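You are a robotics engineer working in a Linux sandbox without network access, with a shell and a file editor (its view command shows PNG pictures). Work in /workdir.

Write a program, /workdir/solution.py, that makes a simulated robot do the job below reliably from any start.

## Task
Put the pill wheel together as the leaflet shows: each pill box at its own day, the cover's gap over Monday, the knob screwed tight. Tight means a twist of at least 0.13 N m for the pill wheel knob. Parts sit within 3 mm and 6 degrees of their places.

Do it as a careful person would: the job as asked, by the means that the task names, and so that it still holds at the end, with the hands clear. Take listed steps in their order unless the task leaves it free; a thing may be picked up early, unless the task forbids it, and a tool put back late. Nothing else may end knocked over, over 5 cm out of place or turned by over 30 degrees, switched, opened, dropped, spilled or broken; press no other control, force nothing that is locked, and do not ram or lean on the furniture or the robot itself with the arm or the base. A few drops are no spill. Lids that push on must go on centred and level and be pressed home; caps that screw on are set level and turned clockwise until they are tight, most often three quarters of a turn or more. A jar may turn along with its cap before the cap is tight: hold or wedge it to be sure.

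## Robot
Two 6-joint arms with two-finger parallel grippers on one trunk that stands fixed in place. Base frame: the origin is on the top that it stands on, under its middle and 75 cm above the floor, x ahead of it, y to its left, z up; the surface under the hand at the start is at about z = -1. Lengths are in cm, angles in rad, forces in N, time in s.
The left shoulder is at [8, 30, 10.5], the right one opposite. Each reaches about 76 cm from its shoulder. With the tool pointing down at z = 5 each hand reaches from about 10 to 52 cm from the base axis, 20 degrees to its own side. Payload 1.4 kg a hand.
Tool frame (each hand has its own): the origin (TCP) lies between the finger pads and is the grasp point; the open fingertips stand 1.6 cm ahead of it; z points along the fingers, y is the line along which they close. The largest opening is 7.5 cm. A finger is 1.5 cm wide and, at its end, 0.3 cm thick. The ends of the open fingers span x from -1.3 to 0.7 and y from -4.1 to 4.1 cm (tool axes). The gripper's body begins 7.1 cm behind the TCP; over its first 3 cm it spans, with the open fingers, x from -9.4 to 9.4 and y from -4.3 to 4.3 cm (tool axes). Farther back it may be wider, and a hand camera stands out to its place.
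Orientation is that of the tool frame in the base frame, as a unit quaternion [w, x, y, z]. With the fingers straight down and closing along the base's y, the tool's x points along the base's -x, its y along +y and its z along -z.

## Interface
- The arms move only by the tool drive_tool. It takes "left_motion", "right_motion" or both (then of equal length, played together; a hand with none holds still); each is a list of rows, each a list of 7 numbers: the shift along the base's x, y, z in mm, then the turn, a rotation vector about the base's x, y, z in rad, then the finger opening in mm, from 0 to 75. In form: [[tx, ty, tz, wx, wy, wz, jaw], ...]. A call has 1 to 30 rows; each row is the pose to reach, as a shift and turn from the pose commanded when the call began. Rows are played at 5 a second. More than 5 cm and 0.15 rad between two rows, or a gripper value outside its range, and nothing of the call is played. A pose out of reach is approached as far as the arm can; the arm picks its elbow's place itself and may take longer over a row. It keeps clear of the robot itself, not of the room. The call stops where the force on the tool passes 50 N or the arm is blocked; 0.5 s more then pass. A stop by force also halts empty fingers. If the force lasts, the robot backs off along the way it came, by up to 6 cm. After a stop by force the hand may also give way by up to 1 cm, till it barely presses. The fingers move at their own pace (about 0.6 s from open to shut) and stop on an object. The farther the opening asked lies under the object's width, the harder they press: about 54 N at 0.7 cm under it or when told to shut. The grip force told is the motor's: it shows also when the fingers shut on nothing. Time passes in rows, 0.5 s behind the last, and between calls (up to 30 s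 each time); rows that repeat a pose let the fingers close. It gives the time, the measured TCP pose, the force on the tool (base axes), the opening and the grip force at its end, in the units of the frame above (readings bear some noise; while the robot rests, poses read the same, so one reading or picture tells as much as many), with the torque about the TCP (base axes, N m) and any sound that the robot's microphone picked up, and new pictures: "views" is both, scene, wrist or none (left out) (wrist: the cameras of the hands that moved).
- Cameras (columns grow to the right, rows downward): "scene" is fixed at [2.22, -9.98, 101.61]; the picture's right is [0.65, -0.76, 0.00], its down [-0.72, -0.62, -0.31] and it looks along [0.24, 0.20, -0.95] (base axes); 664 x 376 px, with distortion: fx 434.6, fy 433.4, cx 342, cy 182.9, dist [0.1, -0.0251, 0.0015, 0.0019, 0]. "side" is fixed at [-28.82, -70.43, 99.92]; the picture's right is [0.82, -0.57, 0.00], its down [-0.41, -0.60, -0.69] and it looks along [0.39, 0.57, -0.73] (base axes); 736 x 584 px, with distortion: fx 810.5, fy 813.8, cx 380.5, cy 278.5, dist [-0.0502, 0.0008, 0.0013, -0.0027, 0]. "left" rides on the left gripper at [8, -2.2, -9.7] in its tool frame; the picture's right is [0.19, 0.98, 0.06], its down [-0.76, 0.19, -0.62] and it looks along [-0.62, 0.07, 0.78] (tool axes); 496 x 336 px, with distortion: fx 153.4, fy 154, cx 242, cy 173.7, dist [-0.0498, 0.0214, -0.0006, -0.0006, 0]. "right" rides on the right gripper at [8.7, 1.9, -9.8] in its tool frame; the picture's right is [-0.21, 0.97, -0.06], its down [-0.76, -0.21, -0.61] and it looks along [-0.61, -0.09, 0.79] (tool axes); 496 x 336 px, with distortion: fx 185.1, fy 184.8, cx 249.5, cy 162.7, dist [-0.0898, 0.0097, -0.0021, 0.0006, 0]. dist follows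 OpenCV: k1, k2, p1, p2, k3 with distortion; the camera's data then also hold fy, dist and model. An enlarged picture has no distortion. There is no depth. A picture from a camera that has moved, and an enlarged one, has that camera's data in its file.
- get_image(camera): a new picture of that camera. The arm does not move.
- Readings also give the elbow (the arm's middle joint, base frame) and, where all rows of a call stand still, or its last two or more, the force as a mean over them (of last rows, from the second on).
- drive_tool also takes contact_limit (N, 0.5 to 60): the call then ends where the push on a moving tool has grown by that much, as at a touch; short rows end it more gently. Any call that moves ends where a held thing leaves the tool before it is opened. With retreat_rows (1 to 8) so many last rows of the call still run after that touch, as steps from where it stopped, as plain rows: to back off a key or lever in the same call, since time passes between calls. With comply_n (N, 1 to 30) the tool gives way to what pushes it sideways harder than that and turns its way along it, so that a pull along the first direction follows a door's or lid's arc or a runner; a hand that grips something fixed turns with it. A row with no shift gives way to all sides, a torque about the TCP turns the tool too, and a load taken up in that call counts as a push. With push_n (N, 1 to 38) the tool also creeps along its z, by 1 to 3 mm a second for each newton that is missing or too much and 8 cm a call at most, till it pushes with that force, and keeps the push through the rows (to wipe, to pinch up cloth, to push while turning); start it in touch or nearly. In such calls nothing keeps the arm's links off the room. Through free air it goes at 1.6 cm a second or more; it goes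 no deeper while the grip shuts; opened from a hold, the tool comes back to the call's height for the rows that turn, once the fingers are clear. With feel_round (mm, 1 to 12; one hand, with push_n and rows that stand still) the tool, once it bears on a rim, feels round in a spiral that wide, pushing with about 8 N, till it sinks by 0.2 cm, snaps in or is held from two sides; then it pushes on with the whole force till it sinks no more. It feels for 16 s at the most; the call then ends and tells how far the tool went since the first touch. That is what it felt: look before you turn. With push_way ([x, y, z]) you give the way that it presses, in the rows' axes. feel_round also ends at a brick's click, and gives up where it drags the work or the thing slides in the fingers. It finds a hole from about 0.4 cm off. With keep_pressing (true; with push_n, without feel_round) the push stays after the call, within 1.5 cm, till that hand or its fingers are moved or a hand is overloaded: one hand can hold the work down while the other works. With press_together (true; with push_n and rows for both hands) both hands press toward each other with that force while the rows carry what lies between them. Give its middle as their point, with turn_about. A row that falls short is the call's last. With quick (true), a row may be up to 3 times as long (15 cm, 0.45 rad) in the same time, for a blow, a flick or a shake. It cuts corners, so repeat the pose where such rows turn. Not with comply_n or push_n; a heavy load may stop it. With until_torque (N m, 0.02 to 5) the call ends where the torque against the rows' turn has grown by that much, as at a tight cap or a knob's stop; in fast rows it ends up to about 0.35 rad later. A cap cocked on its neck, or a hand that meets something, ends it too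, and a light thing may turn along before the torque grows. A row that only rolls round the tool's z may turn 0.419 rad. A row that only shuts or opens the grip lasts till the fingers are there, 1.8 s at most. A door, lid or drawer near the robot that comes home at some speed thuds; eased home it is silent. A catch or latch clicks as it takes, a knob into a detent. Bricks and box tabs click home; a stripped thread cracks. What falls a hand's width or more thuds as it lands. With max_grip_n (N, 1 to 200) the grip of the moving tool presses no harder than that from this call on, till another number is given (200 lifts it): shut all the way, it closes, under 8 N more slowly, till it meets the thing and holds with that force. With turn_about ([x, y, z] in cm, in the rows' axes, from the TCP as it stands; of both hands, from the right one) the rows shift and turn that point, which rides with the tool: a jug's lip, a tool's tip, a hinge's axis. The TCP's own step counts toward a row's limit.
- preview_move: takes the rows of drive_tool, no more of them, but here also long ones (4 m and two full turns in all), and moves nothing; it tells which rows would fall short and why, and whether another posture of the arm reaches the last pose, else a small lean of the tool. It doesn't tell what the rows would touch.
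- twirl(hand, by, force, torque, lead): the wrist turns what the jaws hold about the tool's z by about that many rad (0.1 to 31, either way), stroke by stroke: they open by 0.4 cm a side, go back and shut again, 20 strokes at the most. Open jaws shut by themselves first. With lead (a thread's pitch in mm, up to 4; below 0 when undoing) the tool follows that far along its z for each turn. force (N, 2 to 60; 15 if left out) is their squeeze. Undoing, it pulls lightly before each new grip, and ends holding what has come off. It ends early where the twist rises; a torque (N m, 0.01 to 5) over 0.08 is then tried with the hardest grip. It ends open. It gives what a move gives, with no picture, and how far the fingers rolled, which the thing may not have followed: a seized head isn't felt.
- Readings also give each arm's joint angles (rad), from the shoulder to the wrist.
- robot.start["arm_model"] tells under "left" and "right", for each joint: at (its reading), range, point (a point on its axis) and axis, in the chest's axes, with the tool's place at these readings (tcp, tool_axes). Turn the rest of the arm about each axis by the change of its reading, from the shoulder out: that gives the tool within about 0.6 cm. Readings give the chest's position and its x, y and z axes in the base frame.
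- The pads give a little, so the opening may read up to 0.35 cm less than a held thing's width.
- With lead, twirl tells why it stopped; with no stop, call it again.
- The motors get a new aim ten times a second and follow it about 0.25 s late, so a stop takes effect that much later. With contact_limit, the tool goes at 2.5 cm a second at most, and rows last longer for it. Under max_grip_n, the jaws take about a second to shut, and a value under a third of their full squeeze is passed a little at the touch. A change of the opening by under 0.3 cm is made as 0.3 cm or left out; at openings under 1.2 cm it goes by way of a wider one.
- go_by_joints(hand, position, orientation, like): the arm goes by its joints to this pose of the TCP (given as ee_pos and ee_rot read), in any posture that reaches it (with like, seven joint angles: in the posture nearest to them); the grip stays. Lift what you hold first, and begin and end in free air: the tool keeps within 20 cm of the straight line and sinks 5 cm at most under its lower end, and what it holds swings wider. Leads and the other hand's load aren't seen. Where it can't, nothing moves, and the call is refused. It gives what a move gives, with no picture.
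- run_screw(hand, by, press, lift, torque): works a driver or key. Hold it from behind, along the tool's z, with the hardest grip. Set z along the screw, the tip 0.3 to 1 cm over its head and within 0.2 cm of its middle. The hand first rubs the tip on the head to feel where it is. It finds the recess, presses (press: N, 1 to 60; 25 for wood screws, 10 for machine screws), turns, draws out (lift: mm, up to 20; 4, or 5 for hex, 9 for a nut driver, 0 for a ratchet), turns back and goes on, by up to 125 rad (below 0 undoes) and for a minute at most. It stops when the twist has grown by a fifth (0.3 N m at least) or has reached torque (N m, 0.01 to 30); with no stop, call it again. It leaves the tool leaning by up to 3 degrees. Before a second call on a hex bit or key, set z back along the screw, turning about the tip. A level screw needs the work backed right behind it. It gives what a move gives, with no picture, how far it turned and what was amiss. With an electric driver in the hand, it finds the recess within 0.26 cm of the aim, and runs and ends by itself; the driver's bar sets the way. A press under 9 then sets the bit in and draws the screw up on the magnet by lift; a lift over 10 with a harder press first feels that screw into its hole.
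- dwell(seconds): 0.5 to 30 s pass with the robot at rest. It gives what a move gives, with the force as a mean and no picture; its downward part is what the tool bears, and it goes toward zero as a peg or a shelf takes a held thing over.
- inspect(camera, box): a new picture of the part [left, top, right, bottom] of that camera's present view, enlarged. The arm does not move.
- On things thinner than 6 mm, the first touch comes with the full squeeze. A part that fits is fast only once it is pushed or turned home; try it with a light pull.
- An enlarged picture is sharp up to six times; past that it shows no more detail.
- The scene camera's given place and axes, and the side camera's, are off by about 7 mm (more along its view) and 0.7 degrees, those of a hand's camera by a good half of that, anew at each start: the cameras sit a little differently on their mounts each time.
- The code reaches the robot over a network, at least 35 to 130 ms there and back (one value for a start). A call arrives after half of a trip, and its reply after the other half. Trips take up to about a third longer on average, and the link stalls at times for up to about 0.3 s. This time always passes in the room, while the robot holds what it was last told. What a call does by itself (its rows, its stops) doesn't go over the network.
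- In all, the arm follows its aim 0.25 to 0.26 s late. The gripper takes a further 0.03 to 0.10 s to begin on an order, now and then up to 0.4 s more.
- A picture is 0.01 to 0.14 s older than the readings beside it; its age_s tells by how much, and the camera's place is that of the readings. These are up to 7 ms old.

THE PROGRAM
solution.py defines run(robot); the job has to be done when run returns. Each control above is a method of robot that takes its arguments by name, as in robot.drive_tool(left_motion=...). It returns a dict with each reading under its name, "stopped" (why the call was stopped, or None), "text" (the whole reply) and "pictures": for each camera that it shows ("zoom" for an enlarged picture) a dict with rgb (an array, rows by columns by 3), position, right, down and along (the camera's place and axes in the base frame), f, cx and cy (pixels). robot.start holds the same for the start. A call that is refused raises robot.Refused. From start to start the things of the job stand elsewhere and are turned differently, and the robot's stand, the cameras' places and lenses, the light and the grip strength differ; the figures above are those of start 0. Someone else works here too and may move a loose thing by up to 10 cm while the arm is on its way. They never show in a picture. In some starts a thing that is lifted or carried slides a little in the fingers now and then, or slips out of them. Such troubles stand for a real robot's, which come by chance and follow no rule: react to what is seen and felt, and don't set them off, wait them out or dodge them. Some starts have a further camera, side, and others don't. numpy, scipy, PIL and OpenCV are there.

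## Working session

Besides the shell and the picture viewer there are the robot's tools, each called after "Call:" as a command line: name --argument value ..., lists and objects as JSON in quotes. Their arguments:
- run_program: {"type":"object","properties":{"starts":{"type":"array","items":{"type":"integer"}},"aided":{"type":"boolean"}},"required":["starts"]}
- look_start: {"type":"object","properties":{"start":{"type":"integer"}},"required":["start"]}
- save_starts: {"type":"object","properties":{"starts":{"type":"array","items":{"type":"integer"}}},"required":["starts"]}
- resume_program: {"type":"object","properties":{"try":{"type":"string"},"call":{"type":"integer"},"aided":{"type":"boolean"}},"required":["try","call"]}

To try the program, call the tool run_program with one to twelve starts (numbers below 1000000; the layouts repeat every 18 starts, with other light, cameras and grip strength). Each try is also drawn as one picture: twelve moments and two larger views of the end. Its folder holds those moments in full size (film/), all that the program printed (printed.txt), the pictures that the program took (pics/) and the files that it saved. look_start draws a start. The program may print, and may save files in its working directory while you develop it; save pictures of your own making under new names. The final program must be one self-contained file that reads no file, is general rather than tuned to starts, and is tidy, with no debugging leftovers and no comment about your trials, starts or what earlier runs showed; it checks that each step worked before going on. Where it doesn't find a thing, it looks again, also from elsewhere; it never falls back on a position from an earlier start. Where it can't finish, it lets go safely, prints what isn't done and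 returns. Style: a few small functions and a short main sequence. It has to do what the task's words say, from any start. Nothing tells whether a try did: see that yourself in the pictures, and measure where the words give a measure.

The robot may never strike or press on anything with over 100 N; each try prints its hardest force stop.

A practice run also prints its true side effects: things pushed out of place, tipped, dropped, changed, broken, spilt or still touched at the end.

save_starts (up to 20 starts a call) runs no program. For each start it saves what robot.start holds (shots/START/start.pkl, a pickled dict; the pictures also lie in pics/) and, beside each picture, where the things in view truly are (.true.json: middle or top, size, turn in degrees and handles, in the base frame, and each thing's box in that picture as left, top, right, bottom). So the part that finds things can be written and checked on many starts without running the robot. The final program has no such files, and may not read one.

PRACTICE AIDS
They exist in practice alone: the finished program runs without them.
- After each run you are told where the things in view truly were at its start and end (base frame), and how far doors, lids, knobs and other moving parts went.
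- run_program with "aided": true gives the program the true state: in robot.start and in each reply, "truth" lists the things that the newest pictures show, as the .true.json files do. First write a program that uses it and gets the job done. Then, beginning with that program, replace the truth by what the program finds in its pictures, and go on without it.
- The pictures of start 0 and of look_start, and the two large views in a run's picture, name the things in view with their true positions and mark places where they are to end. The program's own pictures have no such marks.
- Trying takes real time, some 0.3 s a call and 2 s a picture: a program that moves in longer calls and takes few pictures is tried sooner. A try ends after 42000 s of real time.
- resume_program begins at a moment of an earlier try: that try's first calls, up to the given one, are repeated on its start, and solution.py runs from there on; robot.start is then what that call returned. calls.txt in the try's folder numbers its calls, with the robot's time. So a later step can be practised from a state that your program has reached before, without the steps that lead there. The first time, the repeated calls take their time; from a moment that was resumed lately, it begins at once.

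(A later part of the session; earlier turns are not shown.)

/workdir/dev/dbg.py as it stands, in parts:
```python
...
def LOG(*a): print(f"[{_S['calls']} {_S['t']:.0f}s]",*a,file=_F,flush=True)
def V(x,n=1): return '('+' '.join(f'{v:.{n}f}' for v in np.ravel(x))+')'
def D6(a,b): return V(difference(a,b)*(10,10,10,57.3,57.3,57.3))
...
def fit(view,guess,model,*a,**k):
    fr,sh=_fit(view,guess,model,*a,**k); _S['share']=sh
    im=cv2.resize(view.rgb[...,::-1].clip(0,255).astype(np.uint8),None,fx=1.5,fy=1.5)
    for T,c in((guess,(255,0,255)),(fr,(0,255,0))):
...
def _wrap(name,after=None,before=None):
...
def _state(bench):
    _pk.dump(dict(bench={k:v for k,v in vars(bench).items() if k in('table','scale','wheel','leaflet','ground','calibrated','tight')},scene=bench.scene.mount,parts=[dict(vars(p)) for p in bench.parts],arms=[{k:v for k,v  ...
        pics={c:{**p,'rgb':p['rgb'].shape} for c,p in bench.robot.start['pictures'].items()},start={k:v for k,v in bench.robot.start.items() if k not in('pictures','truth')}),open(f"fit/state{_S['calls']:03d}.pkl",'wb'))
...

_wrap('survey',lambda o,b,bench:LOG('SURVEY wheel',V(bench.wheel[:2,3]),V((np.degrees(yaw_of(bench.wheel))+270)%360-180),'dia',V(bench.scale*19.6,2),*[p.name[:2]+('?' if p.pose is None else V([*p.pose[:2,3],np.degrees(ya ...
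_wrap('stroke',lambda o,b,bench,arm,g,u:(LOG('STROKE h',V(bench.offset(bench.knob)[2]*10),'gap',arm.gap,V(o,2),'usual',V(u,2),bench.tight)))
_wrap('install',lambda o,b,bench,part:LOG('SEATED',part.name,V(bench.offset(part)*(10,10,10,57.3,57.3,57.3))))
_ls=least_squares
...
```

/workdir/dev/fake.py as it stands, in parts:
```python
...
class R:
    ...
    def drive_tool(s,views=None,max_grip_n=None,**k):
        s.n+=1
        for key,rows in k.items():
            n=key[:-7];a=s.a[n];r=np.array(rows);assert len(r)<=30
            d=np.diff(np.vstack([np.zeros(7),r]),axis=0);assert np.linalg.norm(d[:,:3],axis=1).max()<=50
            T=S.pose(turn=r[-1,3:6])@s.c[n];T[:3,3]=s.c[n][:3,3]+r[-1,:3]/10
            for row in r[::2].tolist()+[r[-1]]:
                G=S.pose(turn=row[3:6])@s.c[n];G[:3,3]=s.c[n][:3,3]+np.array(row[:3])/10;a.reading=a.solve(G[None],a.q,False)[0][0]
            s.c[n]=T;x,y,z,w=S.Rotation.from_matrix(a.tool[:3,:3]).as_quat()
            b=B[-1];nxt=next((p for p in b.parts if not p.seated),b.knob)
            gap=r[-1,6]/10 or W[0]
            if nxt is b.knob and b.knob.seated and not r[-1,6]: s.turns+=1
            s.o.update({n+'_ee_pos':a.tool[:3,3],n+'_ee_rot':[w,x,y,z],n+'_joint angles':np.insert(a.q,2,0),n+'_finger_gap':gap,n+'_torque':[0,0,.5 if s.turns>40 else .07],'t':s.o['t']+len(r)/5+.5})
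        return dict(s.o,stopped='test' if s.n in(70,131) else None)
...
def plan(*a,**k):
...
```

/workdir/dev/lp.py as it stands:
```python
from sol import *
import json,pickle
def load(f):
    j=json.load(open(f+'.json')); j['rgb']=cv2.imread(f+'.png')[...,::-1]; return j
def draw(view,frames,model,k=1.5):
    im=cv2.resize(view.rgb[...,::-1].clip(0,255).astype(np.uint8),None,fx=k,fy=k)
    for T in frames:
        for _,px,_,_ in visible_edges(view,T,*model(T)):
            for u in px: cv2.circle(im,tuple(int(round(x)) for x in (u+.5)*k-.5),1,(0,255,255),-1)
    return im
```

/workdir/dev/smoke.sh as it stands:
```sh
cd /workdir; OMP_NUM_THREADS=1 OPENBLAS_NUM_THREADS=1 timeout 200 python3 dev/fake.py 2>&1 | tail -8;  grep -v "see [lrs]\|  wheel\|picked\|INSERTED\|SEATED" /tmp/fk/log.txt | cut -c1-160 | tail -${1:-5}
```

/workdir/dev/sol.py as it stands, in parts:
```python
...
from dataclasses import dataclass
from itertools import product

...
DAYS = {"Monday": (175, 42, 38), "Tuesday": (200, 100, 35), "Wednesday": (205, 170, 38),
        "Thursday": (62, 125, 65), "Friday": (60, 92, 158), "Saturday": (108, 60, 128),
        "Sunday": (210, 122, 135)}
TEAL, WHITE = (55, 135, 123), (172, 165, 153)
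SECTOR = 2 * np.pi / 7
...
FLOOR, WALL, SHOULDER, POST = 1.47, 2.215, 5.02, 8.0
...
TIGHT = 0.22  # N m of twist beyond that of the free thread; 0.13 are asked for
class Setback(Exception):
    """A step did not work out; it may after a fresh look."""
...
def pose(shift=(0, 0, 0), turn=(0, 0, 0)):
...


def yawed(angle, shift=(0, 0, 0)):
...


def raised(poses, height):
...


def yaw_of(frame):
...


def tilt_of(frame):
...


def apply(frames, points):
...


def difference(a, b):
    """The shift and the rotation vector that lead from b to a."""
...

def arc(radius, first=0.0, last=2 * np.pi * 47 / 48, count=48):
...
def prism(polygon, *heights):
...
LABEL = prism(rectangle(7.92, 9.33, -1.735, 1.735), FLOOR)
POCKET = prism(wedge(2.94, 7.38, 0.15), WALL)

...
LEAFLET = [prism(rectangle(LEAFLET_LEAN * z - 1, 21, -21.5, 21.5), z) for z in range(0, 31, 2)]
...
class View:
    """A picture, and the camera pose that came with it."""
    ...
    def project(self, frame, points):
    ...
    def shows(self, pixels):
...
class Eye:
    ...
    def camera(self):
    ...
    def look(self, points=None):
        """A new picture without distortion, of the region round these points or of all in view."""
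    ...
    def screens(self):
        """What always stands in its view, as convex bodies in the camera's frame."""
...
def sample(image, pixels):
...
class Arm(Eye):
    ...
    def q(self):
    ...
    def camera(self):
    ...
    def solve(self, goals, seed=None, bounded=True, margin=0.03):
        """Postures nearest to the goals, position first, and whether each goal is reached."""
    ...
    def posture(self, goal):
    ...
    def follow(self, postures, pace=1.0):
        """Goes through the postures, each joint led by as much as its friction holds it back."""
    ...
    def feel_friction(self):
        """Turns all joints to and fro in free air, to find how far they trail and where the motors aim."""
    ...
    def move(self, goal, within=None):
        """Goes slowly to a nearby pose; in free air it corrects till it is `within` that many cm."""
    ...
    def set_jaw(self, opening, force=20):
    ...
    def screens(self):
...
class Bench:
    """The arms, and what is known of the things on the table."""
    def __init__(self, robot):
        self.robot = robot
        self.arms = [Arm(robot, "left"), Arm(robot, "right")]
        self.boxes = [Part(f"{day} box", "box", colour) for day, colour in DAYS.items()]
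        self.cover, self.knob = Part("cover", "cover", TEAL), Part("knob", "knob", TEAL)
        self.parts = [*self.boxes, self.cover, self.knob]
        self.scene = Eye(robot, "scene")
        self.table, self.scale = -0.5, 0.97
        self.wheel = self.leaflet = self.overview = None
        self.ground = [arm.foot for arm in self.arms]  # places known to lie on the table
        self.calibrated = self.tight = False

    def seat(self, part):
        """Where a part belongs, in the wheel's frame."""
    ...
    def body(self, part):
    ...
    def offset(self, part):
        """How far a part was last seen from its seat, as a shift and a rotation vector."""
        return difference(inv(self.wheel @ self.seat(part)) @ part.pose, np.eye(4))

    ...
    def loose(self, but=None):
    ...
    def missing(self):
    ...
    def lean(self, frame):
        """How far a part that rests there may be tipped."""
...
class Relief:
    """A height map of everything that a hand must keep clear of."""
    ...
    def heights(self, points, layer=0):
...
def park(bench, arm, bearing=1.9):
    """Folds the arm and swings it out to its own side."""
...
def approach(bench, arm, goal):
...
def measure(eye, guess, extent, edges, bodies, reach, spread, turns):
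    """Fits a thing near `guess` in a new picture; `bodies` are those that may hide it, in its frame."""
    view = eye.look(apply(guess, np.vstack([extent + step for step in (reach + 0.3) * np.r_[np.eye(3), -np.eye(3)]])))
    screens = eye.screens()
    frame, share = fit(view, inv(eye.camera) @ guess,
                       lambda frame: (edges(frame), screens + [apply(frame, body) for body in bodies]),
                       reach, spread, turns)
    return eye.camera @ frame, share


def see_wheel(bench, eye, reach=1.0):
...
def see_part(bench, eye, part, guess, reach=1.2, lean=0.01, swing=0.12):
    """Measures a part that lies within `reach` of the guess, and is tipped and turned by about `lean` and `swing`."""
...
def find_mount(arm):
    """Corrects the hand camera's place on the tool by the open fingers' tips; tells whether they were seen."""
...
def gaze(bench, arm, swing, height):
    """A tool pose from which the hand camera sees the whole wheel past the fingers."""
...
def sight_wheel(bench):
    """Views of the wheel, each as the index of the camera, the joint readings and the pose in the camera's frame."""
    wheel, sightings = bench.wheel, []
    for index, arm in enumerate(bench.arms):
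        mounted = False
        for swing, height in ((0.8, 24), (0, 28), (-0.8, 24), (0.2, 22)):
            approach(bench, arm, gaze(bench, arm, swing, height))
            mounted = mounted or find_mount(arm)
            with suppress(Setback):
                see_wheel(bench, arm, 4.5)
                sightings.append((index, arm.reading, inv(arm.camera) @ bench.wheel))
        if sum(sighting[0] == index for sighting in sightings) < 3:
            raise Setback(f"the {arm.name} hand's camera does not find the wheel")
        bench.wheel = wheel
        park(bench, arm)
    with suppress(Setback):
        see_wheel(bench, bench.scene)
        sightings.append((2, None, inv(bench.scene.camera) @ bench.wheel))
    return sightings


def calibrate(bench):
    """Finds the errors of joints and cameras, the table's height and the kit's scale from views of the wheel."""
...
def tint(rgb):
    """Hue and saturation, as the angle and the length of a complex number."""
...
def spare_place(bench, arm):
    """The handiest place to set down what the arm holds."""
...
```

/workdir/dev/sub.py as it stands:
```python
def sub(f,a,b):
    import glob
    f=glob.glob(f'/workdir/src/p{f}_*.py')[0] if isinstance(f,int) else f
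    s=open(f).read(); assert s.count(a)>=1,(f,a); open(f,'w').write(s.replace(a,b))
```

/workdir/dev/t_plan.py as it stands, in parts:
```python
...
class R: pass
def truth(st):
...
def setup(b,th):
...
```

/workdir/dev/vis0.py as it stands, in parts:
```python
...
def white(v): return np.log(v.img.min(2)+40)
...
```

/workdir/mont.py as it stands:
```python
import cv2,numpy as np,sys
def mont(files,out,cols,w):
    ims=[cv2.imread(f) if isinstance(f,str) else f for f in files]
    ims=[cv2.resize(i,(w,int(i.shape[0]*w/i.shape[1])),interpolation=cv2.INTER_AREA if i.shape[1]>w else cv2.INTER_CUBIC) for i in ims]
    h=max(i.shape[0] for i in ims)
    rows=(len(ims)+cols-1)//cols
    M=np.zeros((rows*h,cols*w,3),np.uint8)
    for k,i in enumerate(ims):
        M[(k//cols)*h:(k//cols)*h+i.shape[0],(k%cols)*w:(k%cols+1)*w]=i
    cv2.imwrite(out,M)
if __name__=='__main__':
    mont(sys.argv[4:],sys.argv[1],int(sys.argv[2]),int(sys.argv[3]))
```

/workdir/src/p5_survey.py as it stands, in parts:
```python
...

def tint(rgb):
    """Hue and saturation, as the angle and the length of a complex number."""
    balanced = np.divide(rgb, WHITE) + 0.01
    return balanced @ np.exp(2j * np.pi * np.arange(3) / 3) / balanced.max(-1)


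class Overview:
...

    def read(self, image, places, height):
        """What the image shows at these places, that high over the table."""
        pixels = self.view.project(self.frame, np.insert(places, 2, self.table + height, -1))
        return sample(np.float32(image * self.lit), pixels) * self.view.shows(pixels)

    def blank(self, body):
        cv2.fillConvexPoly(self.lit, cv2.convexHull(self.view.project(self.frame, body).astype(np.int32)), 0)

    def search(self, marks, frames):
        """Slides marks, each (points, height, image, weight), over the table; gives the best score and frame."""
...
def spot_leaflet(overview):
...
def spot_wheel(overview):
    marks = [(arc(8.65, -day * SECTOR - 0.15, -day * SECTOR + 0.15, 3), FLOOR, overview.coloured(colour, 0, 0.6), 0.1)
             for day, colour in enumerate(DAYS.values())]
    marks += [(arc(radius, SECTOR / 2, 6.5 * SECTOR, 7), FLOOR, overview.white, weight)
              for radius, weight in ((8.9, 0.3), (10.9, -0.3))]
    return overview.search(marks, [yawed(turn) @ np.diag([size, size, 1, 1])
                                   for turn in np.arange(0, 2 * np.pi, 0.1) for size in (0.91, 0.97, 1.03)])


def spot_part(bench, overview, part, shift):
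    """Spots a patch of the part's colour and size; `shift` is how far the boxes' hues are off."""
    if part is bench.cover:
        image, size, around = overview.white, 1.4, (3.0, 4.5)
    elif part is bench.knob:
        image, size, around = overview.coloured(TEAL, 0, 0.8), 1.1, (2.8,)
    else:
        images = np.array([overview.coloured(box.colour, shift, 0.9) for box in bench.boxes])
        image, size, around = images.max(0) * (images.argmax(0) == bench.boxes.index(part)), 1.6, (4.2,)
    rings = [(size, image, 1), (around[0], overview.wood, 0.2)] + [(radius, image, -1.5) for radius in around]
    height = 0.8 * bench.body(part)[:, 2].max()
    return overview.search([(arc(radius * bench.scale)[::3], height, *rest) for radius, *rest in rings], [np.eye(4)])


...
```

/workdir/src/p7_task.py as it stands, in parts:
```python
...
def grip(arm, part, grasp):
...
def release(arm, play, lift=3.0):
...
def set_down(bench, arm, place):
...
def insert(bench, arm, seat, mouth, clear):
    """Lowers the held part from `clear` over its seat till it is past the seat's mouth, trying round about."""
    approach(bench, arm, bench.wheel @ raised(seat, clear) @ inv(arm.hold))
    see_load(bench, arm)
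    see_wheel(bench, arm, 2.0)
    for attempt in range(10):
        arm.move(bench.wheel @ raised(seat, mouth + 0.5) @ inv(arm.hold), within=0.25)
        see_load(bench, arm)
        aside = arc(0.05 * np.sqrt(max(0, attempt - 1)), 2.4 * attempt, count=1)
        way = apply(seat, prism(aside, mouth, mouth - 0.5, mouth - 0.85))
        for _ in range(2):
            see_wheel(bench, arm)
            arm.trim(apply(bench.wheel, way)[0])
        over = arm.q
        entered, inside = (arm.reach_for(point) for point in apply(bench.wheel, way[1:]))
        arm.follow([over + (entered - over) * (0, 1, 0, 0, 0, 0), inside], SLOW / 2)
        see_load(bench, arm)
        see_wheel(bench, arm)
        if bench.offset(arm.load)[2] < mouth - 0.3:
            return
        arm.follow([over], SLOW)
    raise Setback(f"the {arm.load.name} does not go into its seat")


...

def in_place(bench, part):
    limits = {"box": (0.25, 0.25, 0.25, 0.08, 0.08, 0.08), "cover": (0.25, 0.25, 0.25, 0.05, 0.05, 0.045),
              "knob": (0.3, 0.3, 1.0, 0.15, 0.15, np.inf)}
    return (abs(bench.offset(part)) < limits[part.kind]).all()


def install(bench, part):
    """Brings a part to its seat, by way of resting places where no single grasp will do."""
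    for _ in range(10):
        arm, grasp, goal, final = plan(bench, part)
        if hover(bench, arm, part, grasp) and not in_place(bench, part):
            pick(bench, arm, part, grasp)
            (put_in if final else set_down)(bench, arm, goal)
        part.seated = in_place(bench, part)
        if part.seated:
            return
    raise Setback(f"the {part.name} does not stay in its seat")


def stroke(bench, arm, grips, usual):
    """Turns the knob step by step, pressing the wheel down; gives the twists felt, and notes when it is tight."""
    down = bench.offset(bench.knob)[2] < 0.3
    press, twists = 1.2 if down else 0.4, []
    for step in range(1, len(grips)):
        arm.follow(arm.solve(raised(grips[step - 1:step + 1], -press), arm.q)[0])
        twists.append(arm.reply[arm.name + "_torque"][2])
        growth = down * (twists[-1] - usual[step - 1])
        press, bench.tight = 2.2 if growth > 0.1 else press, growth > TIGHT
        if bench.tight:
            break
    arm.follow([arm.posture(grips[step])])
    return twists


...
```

View /workdir/v/a.jpg

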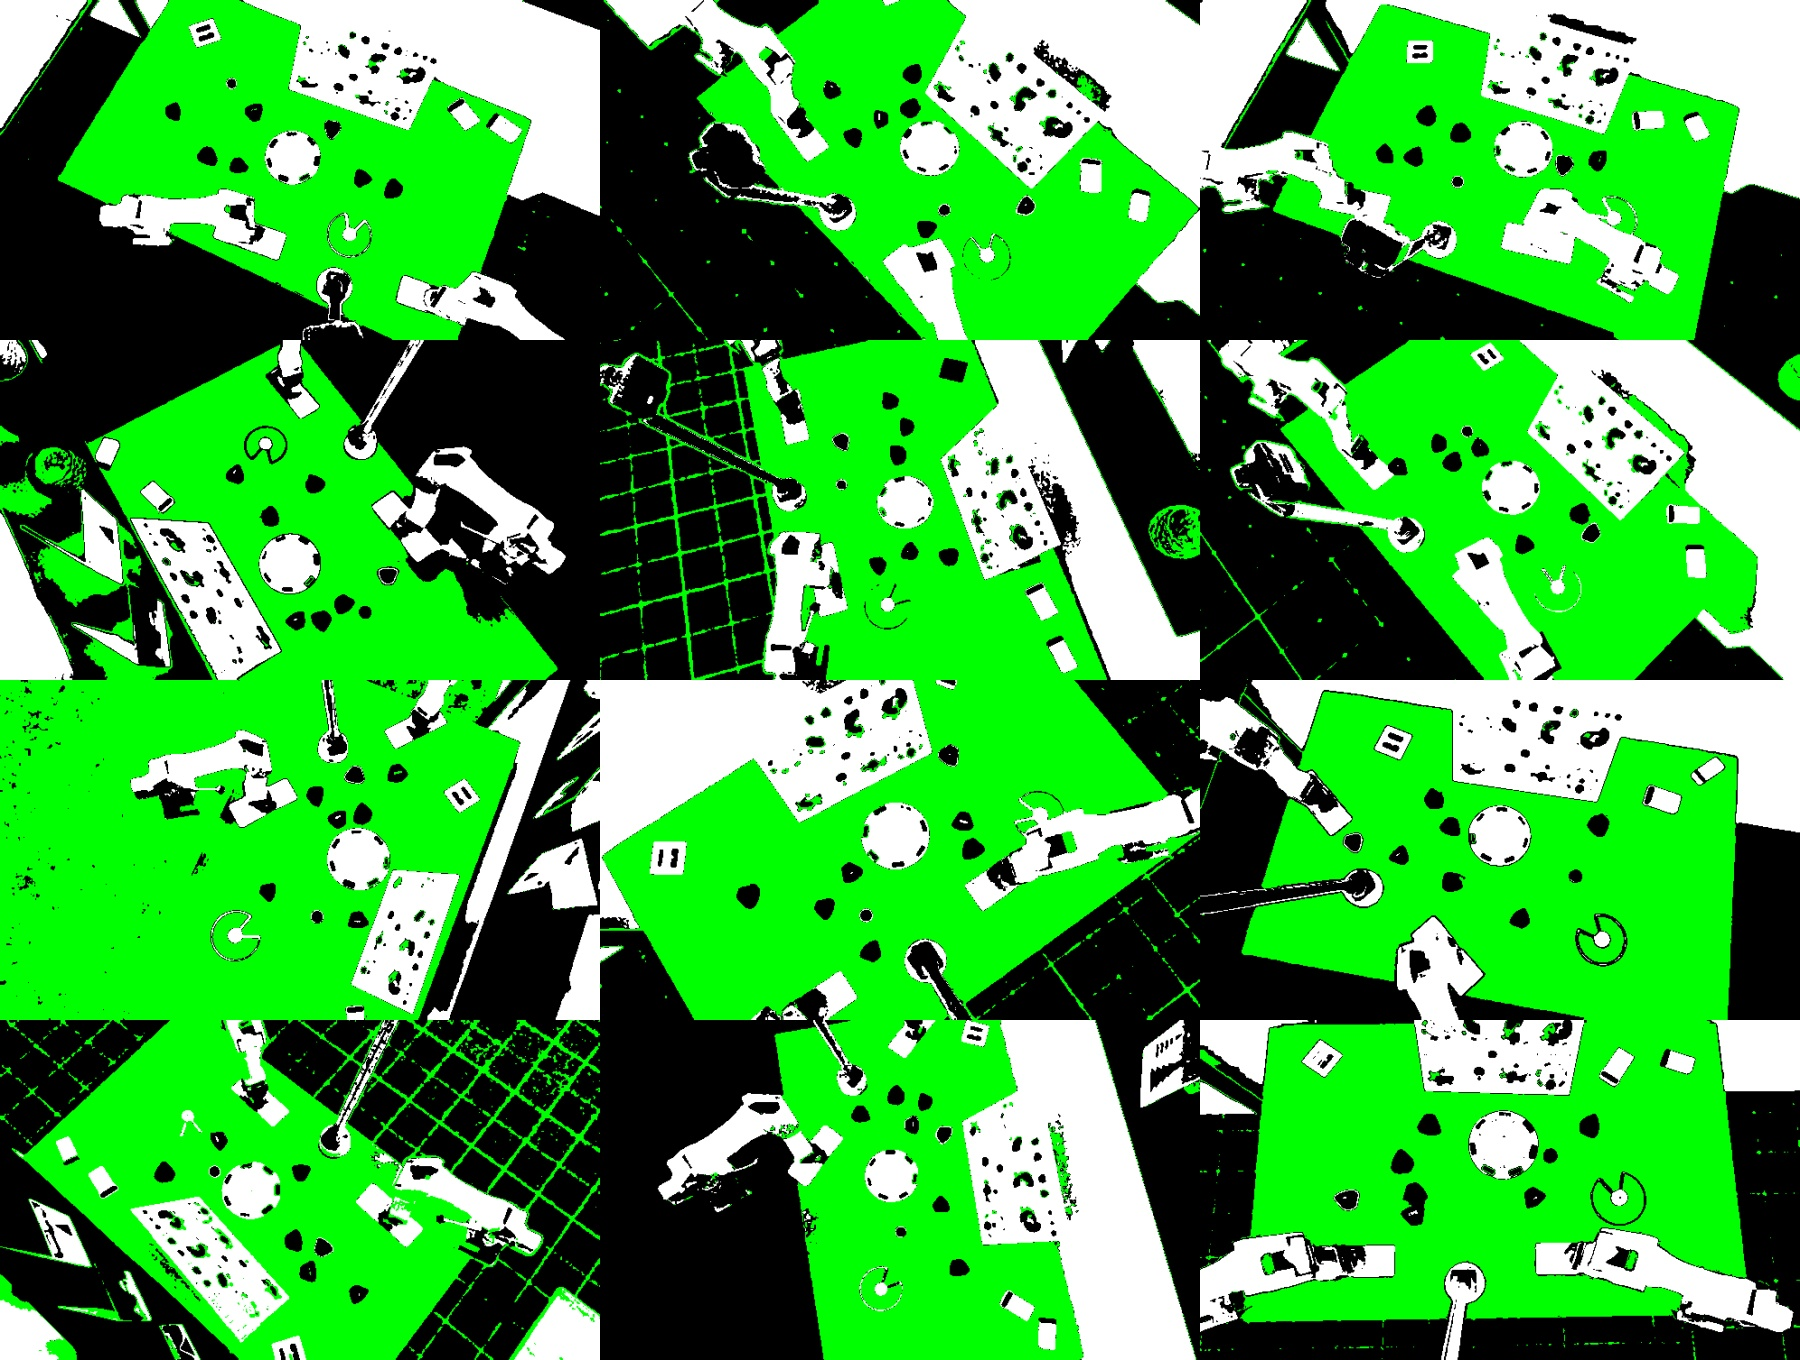

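```bash
cd /workdir && R=runs/024_start0; S=runs/024_start15; T=runs/024_start24; python3 mont.py v/a.jpg 5 380 $R/pics/012_zoom.png $R/fit/017.jpg $R/fit/036.jpg $R/fit/041.jpg $T/fit/275.jpg $S/fit/023.jpg $S/fit/035.jpg $S/fit/037.jpg $T/fit/509.jpg $T/fit/313.jpg; ls $R/pics | sed -n '20,24p;300,302p'; sed -n 8,18p $R/calls.txt | cut -c1-120
```

```text
018_zoom.png
019_zoom.json
019_zoom.png
021_zoom.json
021_zoom.png
239_zoom.png
240_zoom.json
240_zoom.png
8 21.1 s drive_tool
9 21.2 s inspect
10 22.2 s inspect
11 26.9 s inspect
12 28.4 s inspect
13 30.0 s inspect
14 31.5 s inspect
15 33.1 s inspect
16 34.6 s inspect
17 36.2 s inspect
18 37.7 s inspect
```

View /workdir/v/a.jpg

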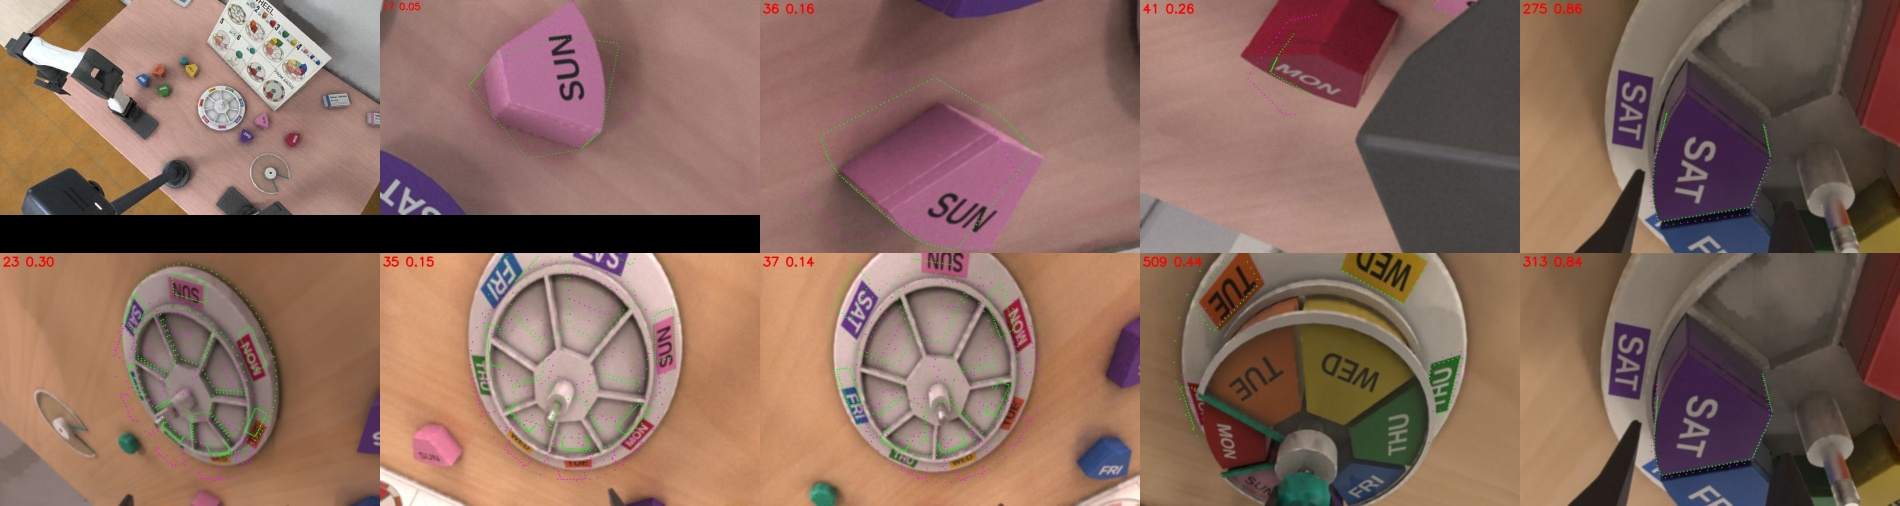

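```bash
cd /workdir && T=runs/024_start24; python3 mont.py v/a.jpg 2 740 $T/fit/504.jpg $T/fit/509.jpg; sed -n '/^\[15[5-9] /,/^\[225 /p;/^\[28[5-9] /,/^\[366 /p' runs/024_start17/log.txt | grep "wheel" | sed 's/ [0-9]*s\]   wheel//' | cut -c1-130
```

```text
[158 0.82 d (3.3 -1.6 -1.6 -0.4 -0.3 -0.1) load (-5.5 4.9 49.6 0.3 -0.3 0.2)
[161 0.83 d (-0.3 0.5 0.8 -0.1 -0.2 0.0) load (0.2 0.9 8.0 0.3 -0.0 -0.1)
[172 0.81 d (-2.8 -1.7 -0.3 0.0 0.0 -0.2) load (2.5 -1.7 8.8 -0.4 -0.6 0.3)
[178 0.83 d (0.2 0.4 -1.1 0.1 0.1 0.1) load (0.1 -1.2 6.8 0.2 -0.0 -0.4)
[185 0.82 d (1.6 0.4 1.8 -0.1 -0.1 0.2) load (-0.1 1.3 7.8 0.2 0.1 0.1)
[193 0.82 d (-1.4 -0.6 -0.5 0.1 -0.1 -0.2) load (1.1 -1.1 8.5 -0.3 -0.2 0.4)
[197 0.83 d (-0.1 0.4 -1.3 0.1 0.1 0.0) load (0.2 -1.7 6.0 0.1 -0.1 -0.0)
[203 0.83 d (-0.3 -0.7 2.1 -0.2 -0.0 0.0) load (1.4 1.4 7.7 0.5 -0.3 0.0)
[210 0.83 d (0.7 0.6 -0.9 0.1 0.0 0.0) load (-0.9 0.1 8.3 0.2 0.2 -0.2)
[225 0.83 d (-0.6 0.0 -1.0 0.1 0.0 0.0) load (0.6 -0.8 4.1 0.2 -0.3 0.0)
[286 0.94 d (0.7 -0.4 -1.0 -0.2 -0.0 0.1) load (-1.8 -1.6 45.5 -0.8 -0.1 0.5)
[289 0.89 d (-0.6 -1.2 -0.1 0.0 0.1 -0.4) load (-0.0 1.7 13.6 0.5 -0.3 -0.2)
[294 0.90 d (-0.1 1.4 0.5 0.0 -0.1 0.3) load (2.2 0.3 13.6 -0.0 -1.0 -0.3)
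[298 0.82 d (-0.4 0.3 -0.7 -0.1 0.1 0.0) load (-2.3 -2.3 4.4 -2.7 1.9 3.2)
[305 0.85 d (1.1 -1.3 1.2 0.1 -0.2 -0.4) load (0.3 0.8 5.6 -0.3 -0.7 -1.8)
[318 0.86 d (-1.1 -0.2 -0.8 -0.2 0.2 0.2) load (0.3 0.8 5.8 -0.3 -0.7 -1.8)
[330 0.89 d (0.5 -0.5 -1.0 -0.0 -0.1 -0.1) load (0.2 0.6 5.7 0.0 -0.8 -2.0)
[335 0.90 d (0.1 0.5 0.8 0.2 -0.0 0.1) load (0.1 1.8 10.4 0.6 -0.4 -0.7)
[343 0.87 d (-0.1 -0.2 0.4 -0.1 -0.0 0.0) load (0.6 0.3 10.4 0.3 -0.7 -0.7)
[346 0.89 d (0.2 0.4 -1.3 0.2 0.1 -0.0) load (-0.2 -1.5 7.4 -1.0 -0.8 -0.1)
[350 0.88 d (0.3 -0.5 1.0 -0.0 -0.0 -0.0) load (-0.5 0.4 9.5 0.6 0.6 -0.4)
[362 0.86 d (-0.5 1.0 0.2 -0.1 -0.0 0.0) load (1.9 0.5 9.5 0.6 0.0 -0.5)
[366 0.82 d (-0.3 -0.2 -0.4 -0.2 0.0 0.1) load (0.6 -0.9 0.4 -1.2 0.6 -0.8)
```

View /workdir/v/a.jpg

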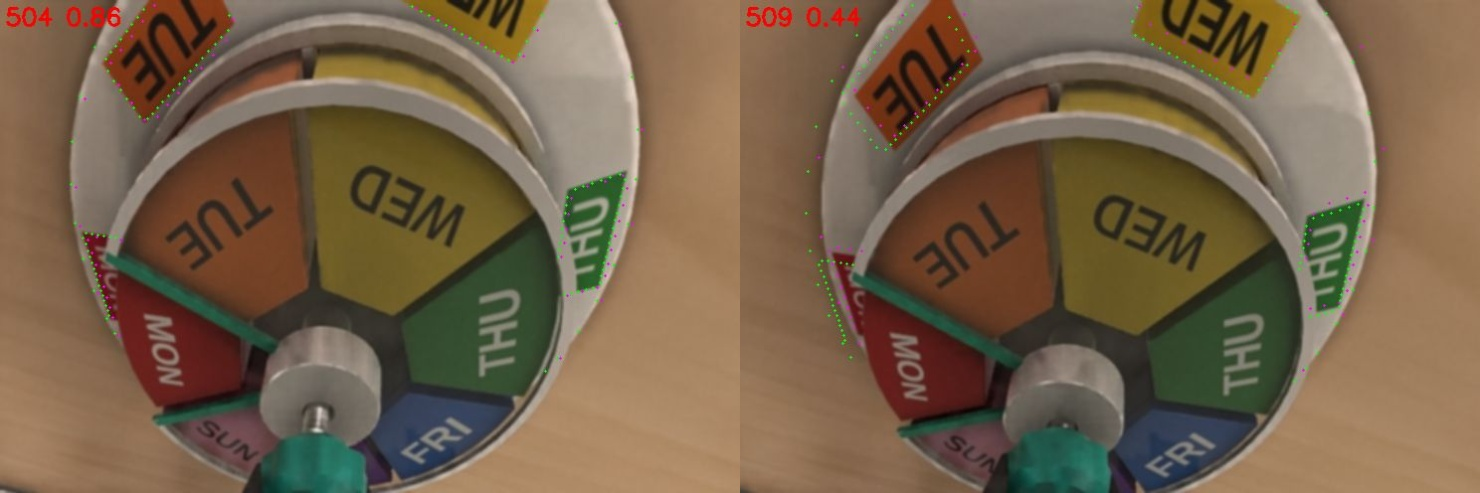

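```bash
cd /workdir/dev && cat > a1.py <<'E'
from t_plan import *
from lp import load
rows=[]
for st in (0,15,24,6,12,19,20,23,26,29,31,33,34):
    r=R();r.start=pickle.load(open(f'../shots/{st}/start.pkl','rb'));b=Bench(r);setup(b,truth(st))
    f=f'../runs/022_start{st}/pics/005_zoom' if st not in(0,15,24) else f'../runs/024_start{st}/pics/012_zoom'
    p_=load(f);v=View(p_);cs=[]
    for p in b.boxes+[b.knob]:
        g=np.linspace(-3.3,3.3,60);P=np.dstack([*np.meshgrid(g,-g),np.full((60,60),2.5)])+p.pose[:3,3]
        a=sample(np.float32(p_['rgb']),v.project(inv(b.scene.camera),P));wood=np.median(a.reshape(-1,3),0);d=abs(tint(a)-tint(wood))*(abs(tint(a))>.25)
        cs.append(np.median(a[d>np.percentile(d,85 if p.kind=='box' else 92)],0))
    rows.append(cs)
C=np.array(rows)/WHITE;np.set_printoptions(linewidth=200,suppress=True,precision=2)
Y=C@[.299,.587,.114]
for n,z in(('hsv',C@np.exp(2j*np.pi*np.arange(3)/3)),('yuv',.877*(C[...,0]-Y)-.492j*(C[...,2]-Y))):
    z=z/C.max(2);m=z.mean(0);print(n,np.degrees(np.angle(m)).round(),abs(m));print(np.c_[np.degrees(np.angle(z/m)).round(),(100*abs(z/m)).round()].astype(int)[[0,1,2,3,6,8,11]])
print((C/C.max(2,keepdims=True)).mean(0)*WHITE*np.array([1,1.17,1.2,.75,1,.82,1.22,.8])[:,None])
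E
python3 a1.py
```

```text
hsv [   3.   28.   49.  126. -137.  -81.  -15.  178.] [0.65 0.49 0.64 0.46 0.56 0.42 0.34 0.57]
[[-19 -23  -3  -1  -6 -20 -35   8  97  82  87  99 104 118  94 105]
 [-10  -6  -3  -3   0  -8 -14  -9 106  71 101  95 102 119 104 100]
 [ -4  -5   0   2   1  -5  38  -1 108  59 108  93 100 116  91 110]
 [  8   4   9  14   5  -1  13   7 138 174 149 119 117 134 125 110]
 [ 15  -9  -3 -15  -5  -7 -12  -5  44  54 120 112 102 122 113  89]
 [-11 -11  -4  -7  -1  -9 -14   0 102 132 101  94  97 113 102  95]
 [  5   4   8   5   2  -6   7  -1 114 154 128 105  97 108  96  99]]
yuv [  16.   37.   62.  156. -126.  -50.    3. -168.] [0.4  0.26 0.3  0.28 0.27 0.21 0.22 0.36]
[[-14 -20  -3  -1  -7 -25 -24   6 103  94  89  99 108 104  89 101]
 [ -7  -5  -4  -3   0 -10  -9  -6 109  74 103  94 102 112 104 103]
 [ -3  -5   0   2   1  -6  29  -1 110  61 107  94  99 111  78 110]
 [  7   4  12  11   7  -2   9   6 132 169 143 125 113 133 121 107]
 [ 13  -8  -4 -13  -6  -8  -8  -3  41  57 122 102 105 117 114  91]
 [ -8 -10  -5  -5  -2 -11 -10   0 106 142 104  91  97 106 103  95]
 [  4   4  11   4   2  -6   5  -1 111 150 123 108  96 104  95 100]]
[[172.    61.98  51.04]
 [201.24 134.66  78.09]
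 [206.4  169.99  55.17]
 [ 66.31 123.75  65.86]
 [ 64.49  92.68 153.  ]
 [110.66  65.32 120.19]
 [209.84 125.69 135.61]
 [ 54.85 129.52 117.63]]
```

```bash
cd /workdir && PYTHONPATH=dev python3 - <<'E'
from sub import sub
f='/workdir/src/p5_survey.py';s=open(f).read()
a=s.index('def spot_part')
s=s[:a]+'''def spot_part(bench, overview, part, image):
    """Spots a patch of the part's size in an image of where its colour shows."""
    size, *around = {"box": (1.6, 4.2), "cover": (1.4, 3.0, 4.5), "knob": (1.1, 2.8)}[part.kind]
    rings = [(size, image, 1), (around[0], overview.wood, 0.2)] + [(radius, image, -1.5) for radius in around]
    height = 0.8 * bench.body(part)[:, 2].max()
    score, spot = overview.search([(arc(r * bench.scale)[::3], height, *rest) for r, *rest in rings], [np.eye(4)])
    return score, raised(spot, height)


def spot_parts(bench, overview):
    """The score and the place of each part; the boxes' hues may all be off by a shared shift."""
    tries = []
    for shift in np.linspace(-0.3, 0.3, 7):
        images = np.array([overview.coloured(colour, shift, 0.9) for colour in DAYS.values()])
        images = [*images * (images == images.max(0)), overview.white, overview.coloured(TEAL, 0, 0.8)]
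        tries.append({part: spot_part(bench, overview, part, image) for part, image in zip(bench.parts, images)})
    return max(tries, key=lambda spots: sum(score for score, _ in spots.values()))


def lowered(eye, frame, height):
    """The level frame at that height which lies on the same line of sight, and how much farther away it is."""
    lens = eye.camera[:3, 3]
    stretch = (height - lens[2]) / (frame[2, 3] - lens[2])
    return yawed(yaw_of(frame), lens + stretch * (frame[:3, 3] - lens)), stretch


def overviews(bench):
    """From the scene camera, with the arms out of its way; then, as the arms swing round, from the hands too."""
    for bearing in (1.9, 2.5, 1.0, 0.2, -0.6):
        for arm in bench.arms:
            park(bench, arm, bearing)
        for eye in [bench.scene, *bench.arms] if bearing < 1.5 else [bench.scene]:
            yield Overview(bench, eye)


def find_leaflet(bench):
    for overview in overviews(bench):
        score, frame = spot_leaflet(overview)
        if score > 0.55:
            bench.leaflet = frame
            return


def find_wheel(bench):
    for overview in overviews(bench):
        overview.blank(bench.leaflet, np.vstack(LEAFLET))
        score, frame = spot_wheel(overview)
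        if score < 0.35:
            continue
        bench.scale = bench.scale if bench.calibrated else norm(frame[:, 0])
        bench.wheel = yawed(yaw_of(frame), frame[:3, 3])
        with suppress(Setback):
            see_wheel(bench, overview.eye)
            bench.white = overview.colour(apply(bench.wheel, prism(LABEL_GAPS, FLOOR) * bench.scale))
            bench.wheel, stretch = lowered(overview.eye, bench.wheel, bench.table)
            bench.scale *= 1 if bench.calibrated else stretch
            bench.ground += list(bench.wheel[:2, 3] + LABEL_GAPS)
            bench.overview = overview
            return
    raise Setback("the wheel is nowhere in sight")


def find_part(bench, overview, part, spot):
    """Measures a part that was spotted on the table or on the wheel."""
    height, support = spot[2, 3] - bench.table, np.median(Relief(bench).heights(spot[:2, 3] + arc(1.3)))
    guess = raised(lowered(overview.eye, spot, support + height)[0], -height)
    if part.kind == "box":
        part.colour = overview.colour(apply(spot, prism(arc(1.5), 0)))
    see_part(bench, overview.eye, part, guess, 0.8, bench.lean(guess), np.pi)
    part.pose = lowered(overview.eye, part.pose, support)[0]
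    bench.ground.append(part.pose[:2, 3])


def find_parts(bench):
    for part in bench.loose():
        part.pose = None
    for overview in overviews(bench):
        overview.blank(bench.leaflet, np.vstack(LEAFLET))
        spots = spot_parts(bench, overview)
        for part in bench.missing():
            score, spot = spots[part]
            if score >= max(0.5, *(rival for rival, place in spots.values() if norm(place - spot) < 3)):
                with suppress(Setback):
                    find_part(bench, overview, part, spot)
        if not bench.missing():
            return
'''
a=s.index('def tint');b=s.index('    def read')
s=s[:a]+'''def tint(rgb, white=WHITE):
    """Hue and saturation, as the angle and the length of a complex number."""
    balanced = np.divide(rgb, white) + 0.01
    return balanced @ np.exp(2j * np.pi * np.arange(3) / 3) / balanced.max(-1)


class Overview:
    """All that a camera sees of the table, in which things are spotted by their colours."""

    STEP = 0.4
    PLACES = np.dstack(np.meshgrid(np.arange(-10, 85, STEP), np.arange(-90, 90, STEP)))

    def __init__(self, bench, eye):
        self.eye, self.view, self.frame, self.table = eye, eye.look(), inv(eye.camera), bench.table
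        wood = self.colour([(x, y, self.table) for x in range(10, 50) for y in range(-45, 46)])
        self.tints, self.lit = tint(self.view.rgb, bench.white), np.float32(self.view.rgb.max(2) > 0.3 * wood.max())
        unlike_wood = abs(self.tints - tint(wood, bench.white))
        self.wood = unlike_wood < 0.1
        self.white = abs(self.tints) < np.minimum(unlike_wood, 0.2)

    def colour(self, points):
        pixels = self.view.project(self.frame, points)
        shown = sample(self.view.rgb, pixels[None])[0][self.view.shows(pixels)]
        return np.median(shown if len(shown) else [WHITE], 0)

    def coloured(self, colour, shift, strength):
        """An image of how well each pixel matches a colour whose hue is shifted and whose saturation is scaled."""
        ratio = np.log(self.tints / (strength * tint(colour)) + 1e-9)
        return np.exp(-(ratio.real / 0.55) ** 2 - ((ratio.imag - shift) / 0.33) ** 2) * ~self.wood

'''+s[b:]
open(f,'w').write(s)
sub(5,'''    def blank(self, body):
        cv2.fillConvexPoly(self.lit, cv2.convexHull(self.view.project(self.frame, body).astype(np.int32)), 0)
''','''    def blank(self, frame, body):
        if frame is not None:
            outline = cv2.convexHull(self.view.project(self.frame @ frame, body).astype(np.int32))
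            cv2.fillConvexPoly(self.lit, outline, 0)
''')
sub(5,'''    marks += [(arc(radius, SECTOR / 2, 6.5 * SECTOR, 7), FLOOR, overview.white, weight)
              for radius, weight in ((8.9, 0.3), (10.9, -0.3))]
''','''    marks += [(LABEL_GAPS, FLOOR, overview.white, 0.3), (1.22 * LABEL_GAPS, FLOOR, overview.white, -0.3)]
''')
sub(1,'POCKET =','LABEL_GAPS = arc(8.9, SECTOR / 2, 6.5 * SECTOR, 7)\nPOCKET =')
sub(4,'self.table, self.scale = -0.5, 0.97','self.table, self.scale, self.white = -0.5, 0.97, WHITE')
sub(4,'self.calibrated = self.tight = False','self.calibrated = False')
sub(4,'''    screens = eye.screens()
    frame, share = fit(view, inv(eye.camera) @ guess,
                       lambda frame: (edges(frame), screens + [apply(frame, body) for body in bodies]),
                       reach, spread, turns)
    return eye.camera @ frame, share
''','''    screens, start, fits = eye.screens(), inv(eye.camera) @ guess, []

    def model(frame):
        return edges(frame), screens + [apply(frame, body) for body in bodies]

    for farther in np.array([0, -0.5, 0.5]) * reach / norm(start[:3, 3]):
        fits.append(fit(view, pose(farther * start[:3, 3]) @ start, model, reach, spread, turns))
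        if fits[-1][1] > 0.75:
            break
    frame, share = max(fits, key=lambda entry: entry[1])
    return eye.camera @ frame, share
''')
sub(4,'''        mounted = False
        for swing, height in ((0.8, 24), (0, 28), (-0.8, 24), (0.2, 22)):
            approach(bench, arm, gaze(bench, arm, swing, height))
            mounted = mounted or find_mount(arm)
            with suppress(Setback):
                see_wheel(bench, arm, 4.5)
                sightings.append((index, arm.reading, inv(arm.camera) @ bench.wheel))
        if sum(sighting[0] == index for sighting in sightings) < 3:
''','''        mounted = False
        for swing, height in ((0.8, 24), (0, 28), (-0.8, 24), (0.2, 22), (0.7, 27), (-0.2, 26), (-0.6, 28)):
            approach(bench, arm, gaze(bench, arm, swing, height))
            mounted = mounted or find_mount(arm)
            with suppress(Setback):
                see_wheel(bench, arm, 4.5)
                sightings.append((index, arm.reading, inv(arm.camera) @ bench.wheel))
            if len(sightings) == 4 * (index + 1):
                break
        else:
''')
f='/workdir/src/p7_task.py';s=open(f).read()
a=s.index('def in_place');b=s.index('def install')
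s=s[:a]+'''def in_place(bench, part):
    aside, high, tipped, turned = {"box": (0.5, 0.22, 0.13, 0.1), "cover": (0.3, 0.25, 0.05, 0.045),
                                   "knob": (0.3, 0.9, 0.15, np.inf)}[part.kind]
    offset = bench.offset(part)
    return norm(offset[:2, 3]) < aside and offset[2, 3] < high and tilt_of(offset) < tipped and abs(yaw_of(offset)) < turned


'''+s[b:]
a=s.index('def stroke')
s=s[:a]+'''def stroke(arm, grips, down, twists):
    """Turns the knob step by step, pressing the wheel onto the table; adds to the twists felt, and tells if it's tight."""
    press, stride = (1.2, 1) if down else (0.4, 3)
    for end in range(stride, len(grips), stride):
        arm.follow(arm.solve(raised(grips[end - stride + 1:end + 1], -press), arm.q)[0])
        twist = arm.reply[arm.name + "_torque"][2]
        growth = twist - np.median(twists)
        twists.append(twist)
        if growth > TIGHT:
            break
        if down and growth > TIGHT / 2:
            press = 2.2
    arm.follow([arm.posture(grips[end])])
    return down and growth > TIGHT


def tighten(bench):
    """Screws the knob down in quarter turns, taking it anew for each, till the twist has grown enough."""
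    knob, twists = bench.knob, [0.1] * 9
    knob.pose = bench.wheel @ raised(bench.seat(knob), 0.4)
    arm, grasp, goal, _ = plan(bench, knob)

    def grips():
        axis = bench.wheel @ raised(bench.seat(knob), bench.offset(knob)[2, 3] + 0.1)
        return np.array([axis @ yawed(yaw_of(inv(axis) @ goal) - turn) @ grasp.pose for turn in np.linspace(0, np.pi / 2, 10)])

    arm.jaw = grasp.width + 1.2
    approach(bench, arm, goal @ grasp.pose)
    for _ in range(40):
        see_wheel(bench, arm, 1.5)
        see_part(bench, arm, knob, grips()[0] @ inv(grasp.pose), 0.8)
        arm.move(grips()[0], within=0.2)
        grip(arm, knob, grasp)
        if stroke(arm, grips(), bench.offset(knob)[2, 3] < 0.2, twists):
            return release(arm, 1.4)
        arm.set_jaw(grasp.width + 1.2)
        arm.follow(arm.solve(grips()[::-1], arm.q)[0])
    raise Setback("the knob does not get tight")


# ---------------------------------------------------------------- the job

def free_hands(bench):
    """Opens fingers that hold nothing loose, feels out an arm whose aim is not known, and parks both."""
    for arm in bench.arms:
        if arm.jaw == 0 and (arm.load is None or arm.gap < 1):
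            release(arm, 1.0)
    for arm in sorted(bench.arms, key=lambda arm: not arm.aim_known):
        if not arm.aim_known:
            park(bench, arm, 0)
            arm.feel_friction()
        park(bench, arm)


def take_stock(bench):
    """Finds everything anew and sets down what is still held: at the start, and after a setback."""
    free_hands(bench)
    find_leaflet(bench)
    find_wheel(bench)
    if not bench.calibrated:
        calibrate(bench)
    find_parts(bench)
    for arm in bench.arms:
        if arm.load:
            set_down(bench, arm, spare_place(bench, arm))


def persist(bench, step):
    """Does a step, taking stock after each setback; tells whether it got done."""
    for attempt in range(7):
        try:
            if attempt and step is not take_stock:
                take_stock(bench)
            step(bench)
            return True
        except (Setback, bench.robot.Refused) as setback:
            print(f"Looking again: {setback}.")
    return False


def run(robot):
    bench = Bench(robot)
    steps = {"finding the things": take_stock,
             **{f"seating the {part.name}": partial(install, part=part) for part in bench.parts},
             "tightening the knob": tighten,
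             "clearing the hands": free_hands}
    for done, step in enumerate(steps.values()):
        if not persist(bench, step):
            persist(bench, take_stock)
            print("Not done:", ", ".join(list(steps)[done:]))
            return
    print("The pill wheel is put together.")
'''
open(f,'w').write(s)
sub(7,'bench.offset(arm.load)[2] <','bench.offset(arm.load)[2, 3] <')
sub(4,'''        """How far a part was last seen from its seat, as a shift and a rotation vector."""
        return difference(inv(self.wheel @ self.seat(part)) @ part.pose, np.eye(4))''','''        """Where a part was last seen, in the frame of its seat."""
        return inv(self.wheel @ self.seat(part)) @ part.pose''')
sub(1,'from itertools','from functools import partial\nfrom itertools')
f='/workdir/dev/dbg.py'
sub(f,"_wrap('survey'","_wrap('find_parts'")
sub(f,"lambda o,b,bench,arm,g,u:(LOG('STROKE h',V(bench.offset(bench.knob)[2]*10),'gap',arm.gap,V(o,2),'usual',V(u,2),bench.tight)))","lambda o,b,arm,g,d,tw:LOG('STROKE gap',arm.gap,d,V(tw[b:],2),o),lambda arm,g,d,tw:len(tw))")
sub(f,"V(bench.offset(part)*(10,10,10,57.3,57.3,57.3))","D6(bench.offset(part),np.eye(4))")
sub(f,"'calibrated','tight')","'calibrated','white')")
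sub('/workdir/dev/fake.py','s.turns>40','s.turns>30')
E
./build.sh dbg.py; cd dev; cat > t_sur.py <<'E'
from t_plan import *
from lp import load
from multiprocessing import Pool
def one(f):
    st=int(f.split('start')[1].split('/')[0])
    r=R();r.start=pickle.load(open(f'../shots/{st}/start.pkl','rb'));b=Bench(r);T=Bench(r);setup(T,truth(st))
    r.inspect=lambda **k:{'pictures':{'zoom':load(f[:-4])}}
    o=Overview(b,b.scene);s,L=spot_leaflet(o);o.blank(L,np.vstack(LEAFLET));s2,W=spot_wheel(o);b.scale=T.scale
    b.white=o.colour(apply(W,prism(LABEL_GAPS,FLOOR)));o=Overview(b,b.scene);o.blank(L,np.vstack(LEAFLET));t0=time.time()
    return f"{st} L{s:.2f} W{s2:.2f} {np.round(b.white/b.white[1],2)}"+''.join(f" {s*100:.0f}"+'!'*int(norm(P[:2,3]-q.pose[:2,3])>4.5) for (s,P),q in zip(spot_parts(b,o).values(),T.parts))+f' {time.time()-t0:.1f}s'
if __name__=='__main__': print(*Pool(2).map(one,glob.glob('../runs/024*/pics/012_zoom.png')+glob.glob('../runs/022*/pics/005_zoom.png')),sep='\n')
E
OMP_NUM_THREADS=1 OPENBLAS_NUM_THREADS=1 python3 t_sur.py; bash smoke.sh 3
```

```text
24 L0.86 W0.69 [1.07 1.   0.94] 98 112 118 90 94 92 110 96 86 2.2s
15 L0.91 W0.51 [1.11 1.   0.99] 102 111 108 95 92 93 113 99 60 2.2s
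0 L0.87 W0.49 [1. 1. 1.] 101 112 101 89 86 86 116 91 88 2.2s
17 L0.93 W0.61 [1.03 1.   0.96] 106 106 110 20! 104 96 104 51 95 2.1s
17 L0.93 W0.60 [1.03 1.   0.95] 106 107 110 20! 104 96 105 43 96 2.1s
29 L0.94 W0.56 [1.   1.   0.94] 96 117 109 78 95 94 102 108 80 2.2s
12 L0.94 W0.57 [1.07 1.   0.95] 96 115 113 72 89 82 112 106 83 2.2s
23 L0.82 W0.66 [1.02 1.   0.9 ] 105 116 115 84 101 89 115 93 79 2.2s
6 L0.95 W0.68 [1.05 1.   0.93] 90 91 93 91 104 91 89 86 88 2.0s
19 L0.82 W0.54 [1.04 1.   0.89] 99 111 112 79 87 83 102 101 84 2.4s
20 L0.85 W0.51 [1.04 1.   0.92] 95 115 109 64 98 89 106 114 77 2.1s
26 L0.95 W0.58 [1.07 1.   0.95] 91 118 114 86 91 91 112 61! 83 2.1s
33 L0.86 W0.59 [0.99 1.   0.9 ] 108 112 107 87 99 96 112 108 91 2.0s
31 L0.86 W0.61 [1.1  1.   0.95] 103 109 110 89 97 90 112 96 91 1.9s
34 L0.95 W0.56 [1.06 1.   0.85] 106 112 115 91 103 91 116 87 88 2.1s
22 L0.94 W0.67 [1.01 1.   0.91] 94 114! 114 91 94 94 107 93 97 2.1s
Looking again: the right arm was stopped: test.
Looking again: the right arm was stopped: test.
The pill wheel is put together.
[419 527s] STROKE gap 3.3783234941224425 False (0.50) False
[428 540s] STROKE gap 3.3783234941224425 True (0.50) True
[432 549s] END real 67
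```

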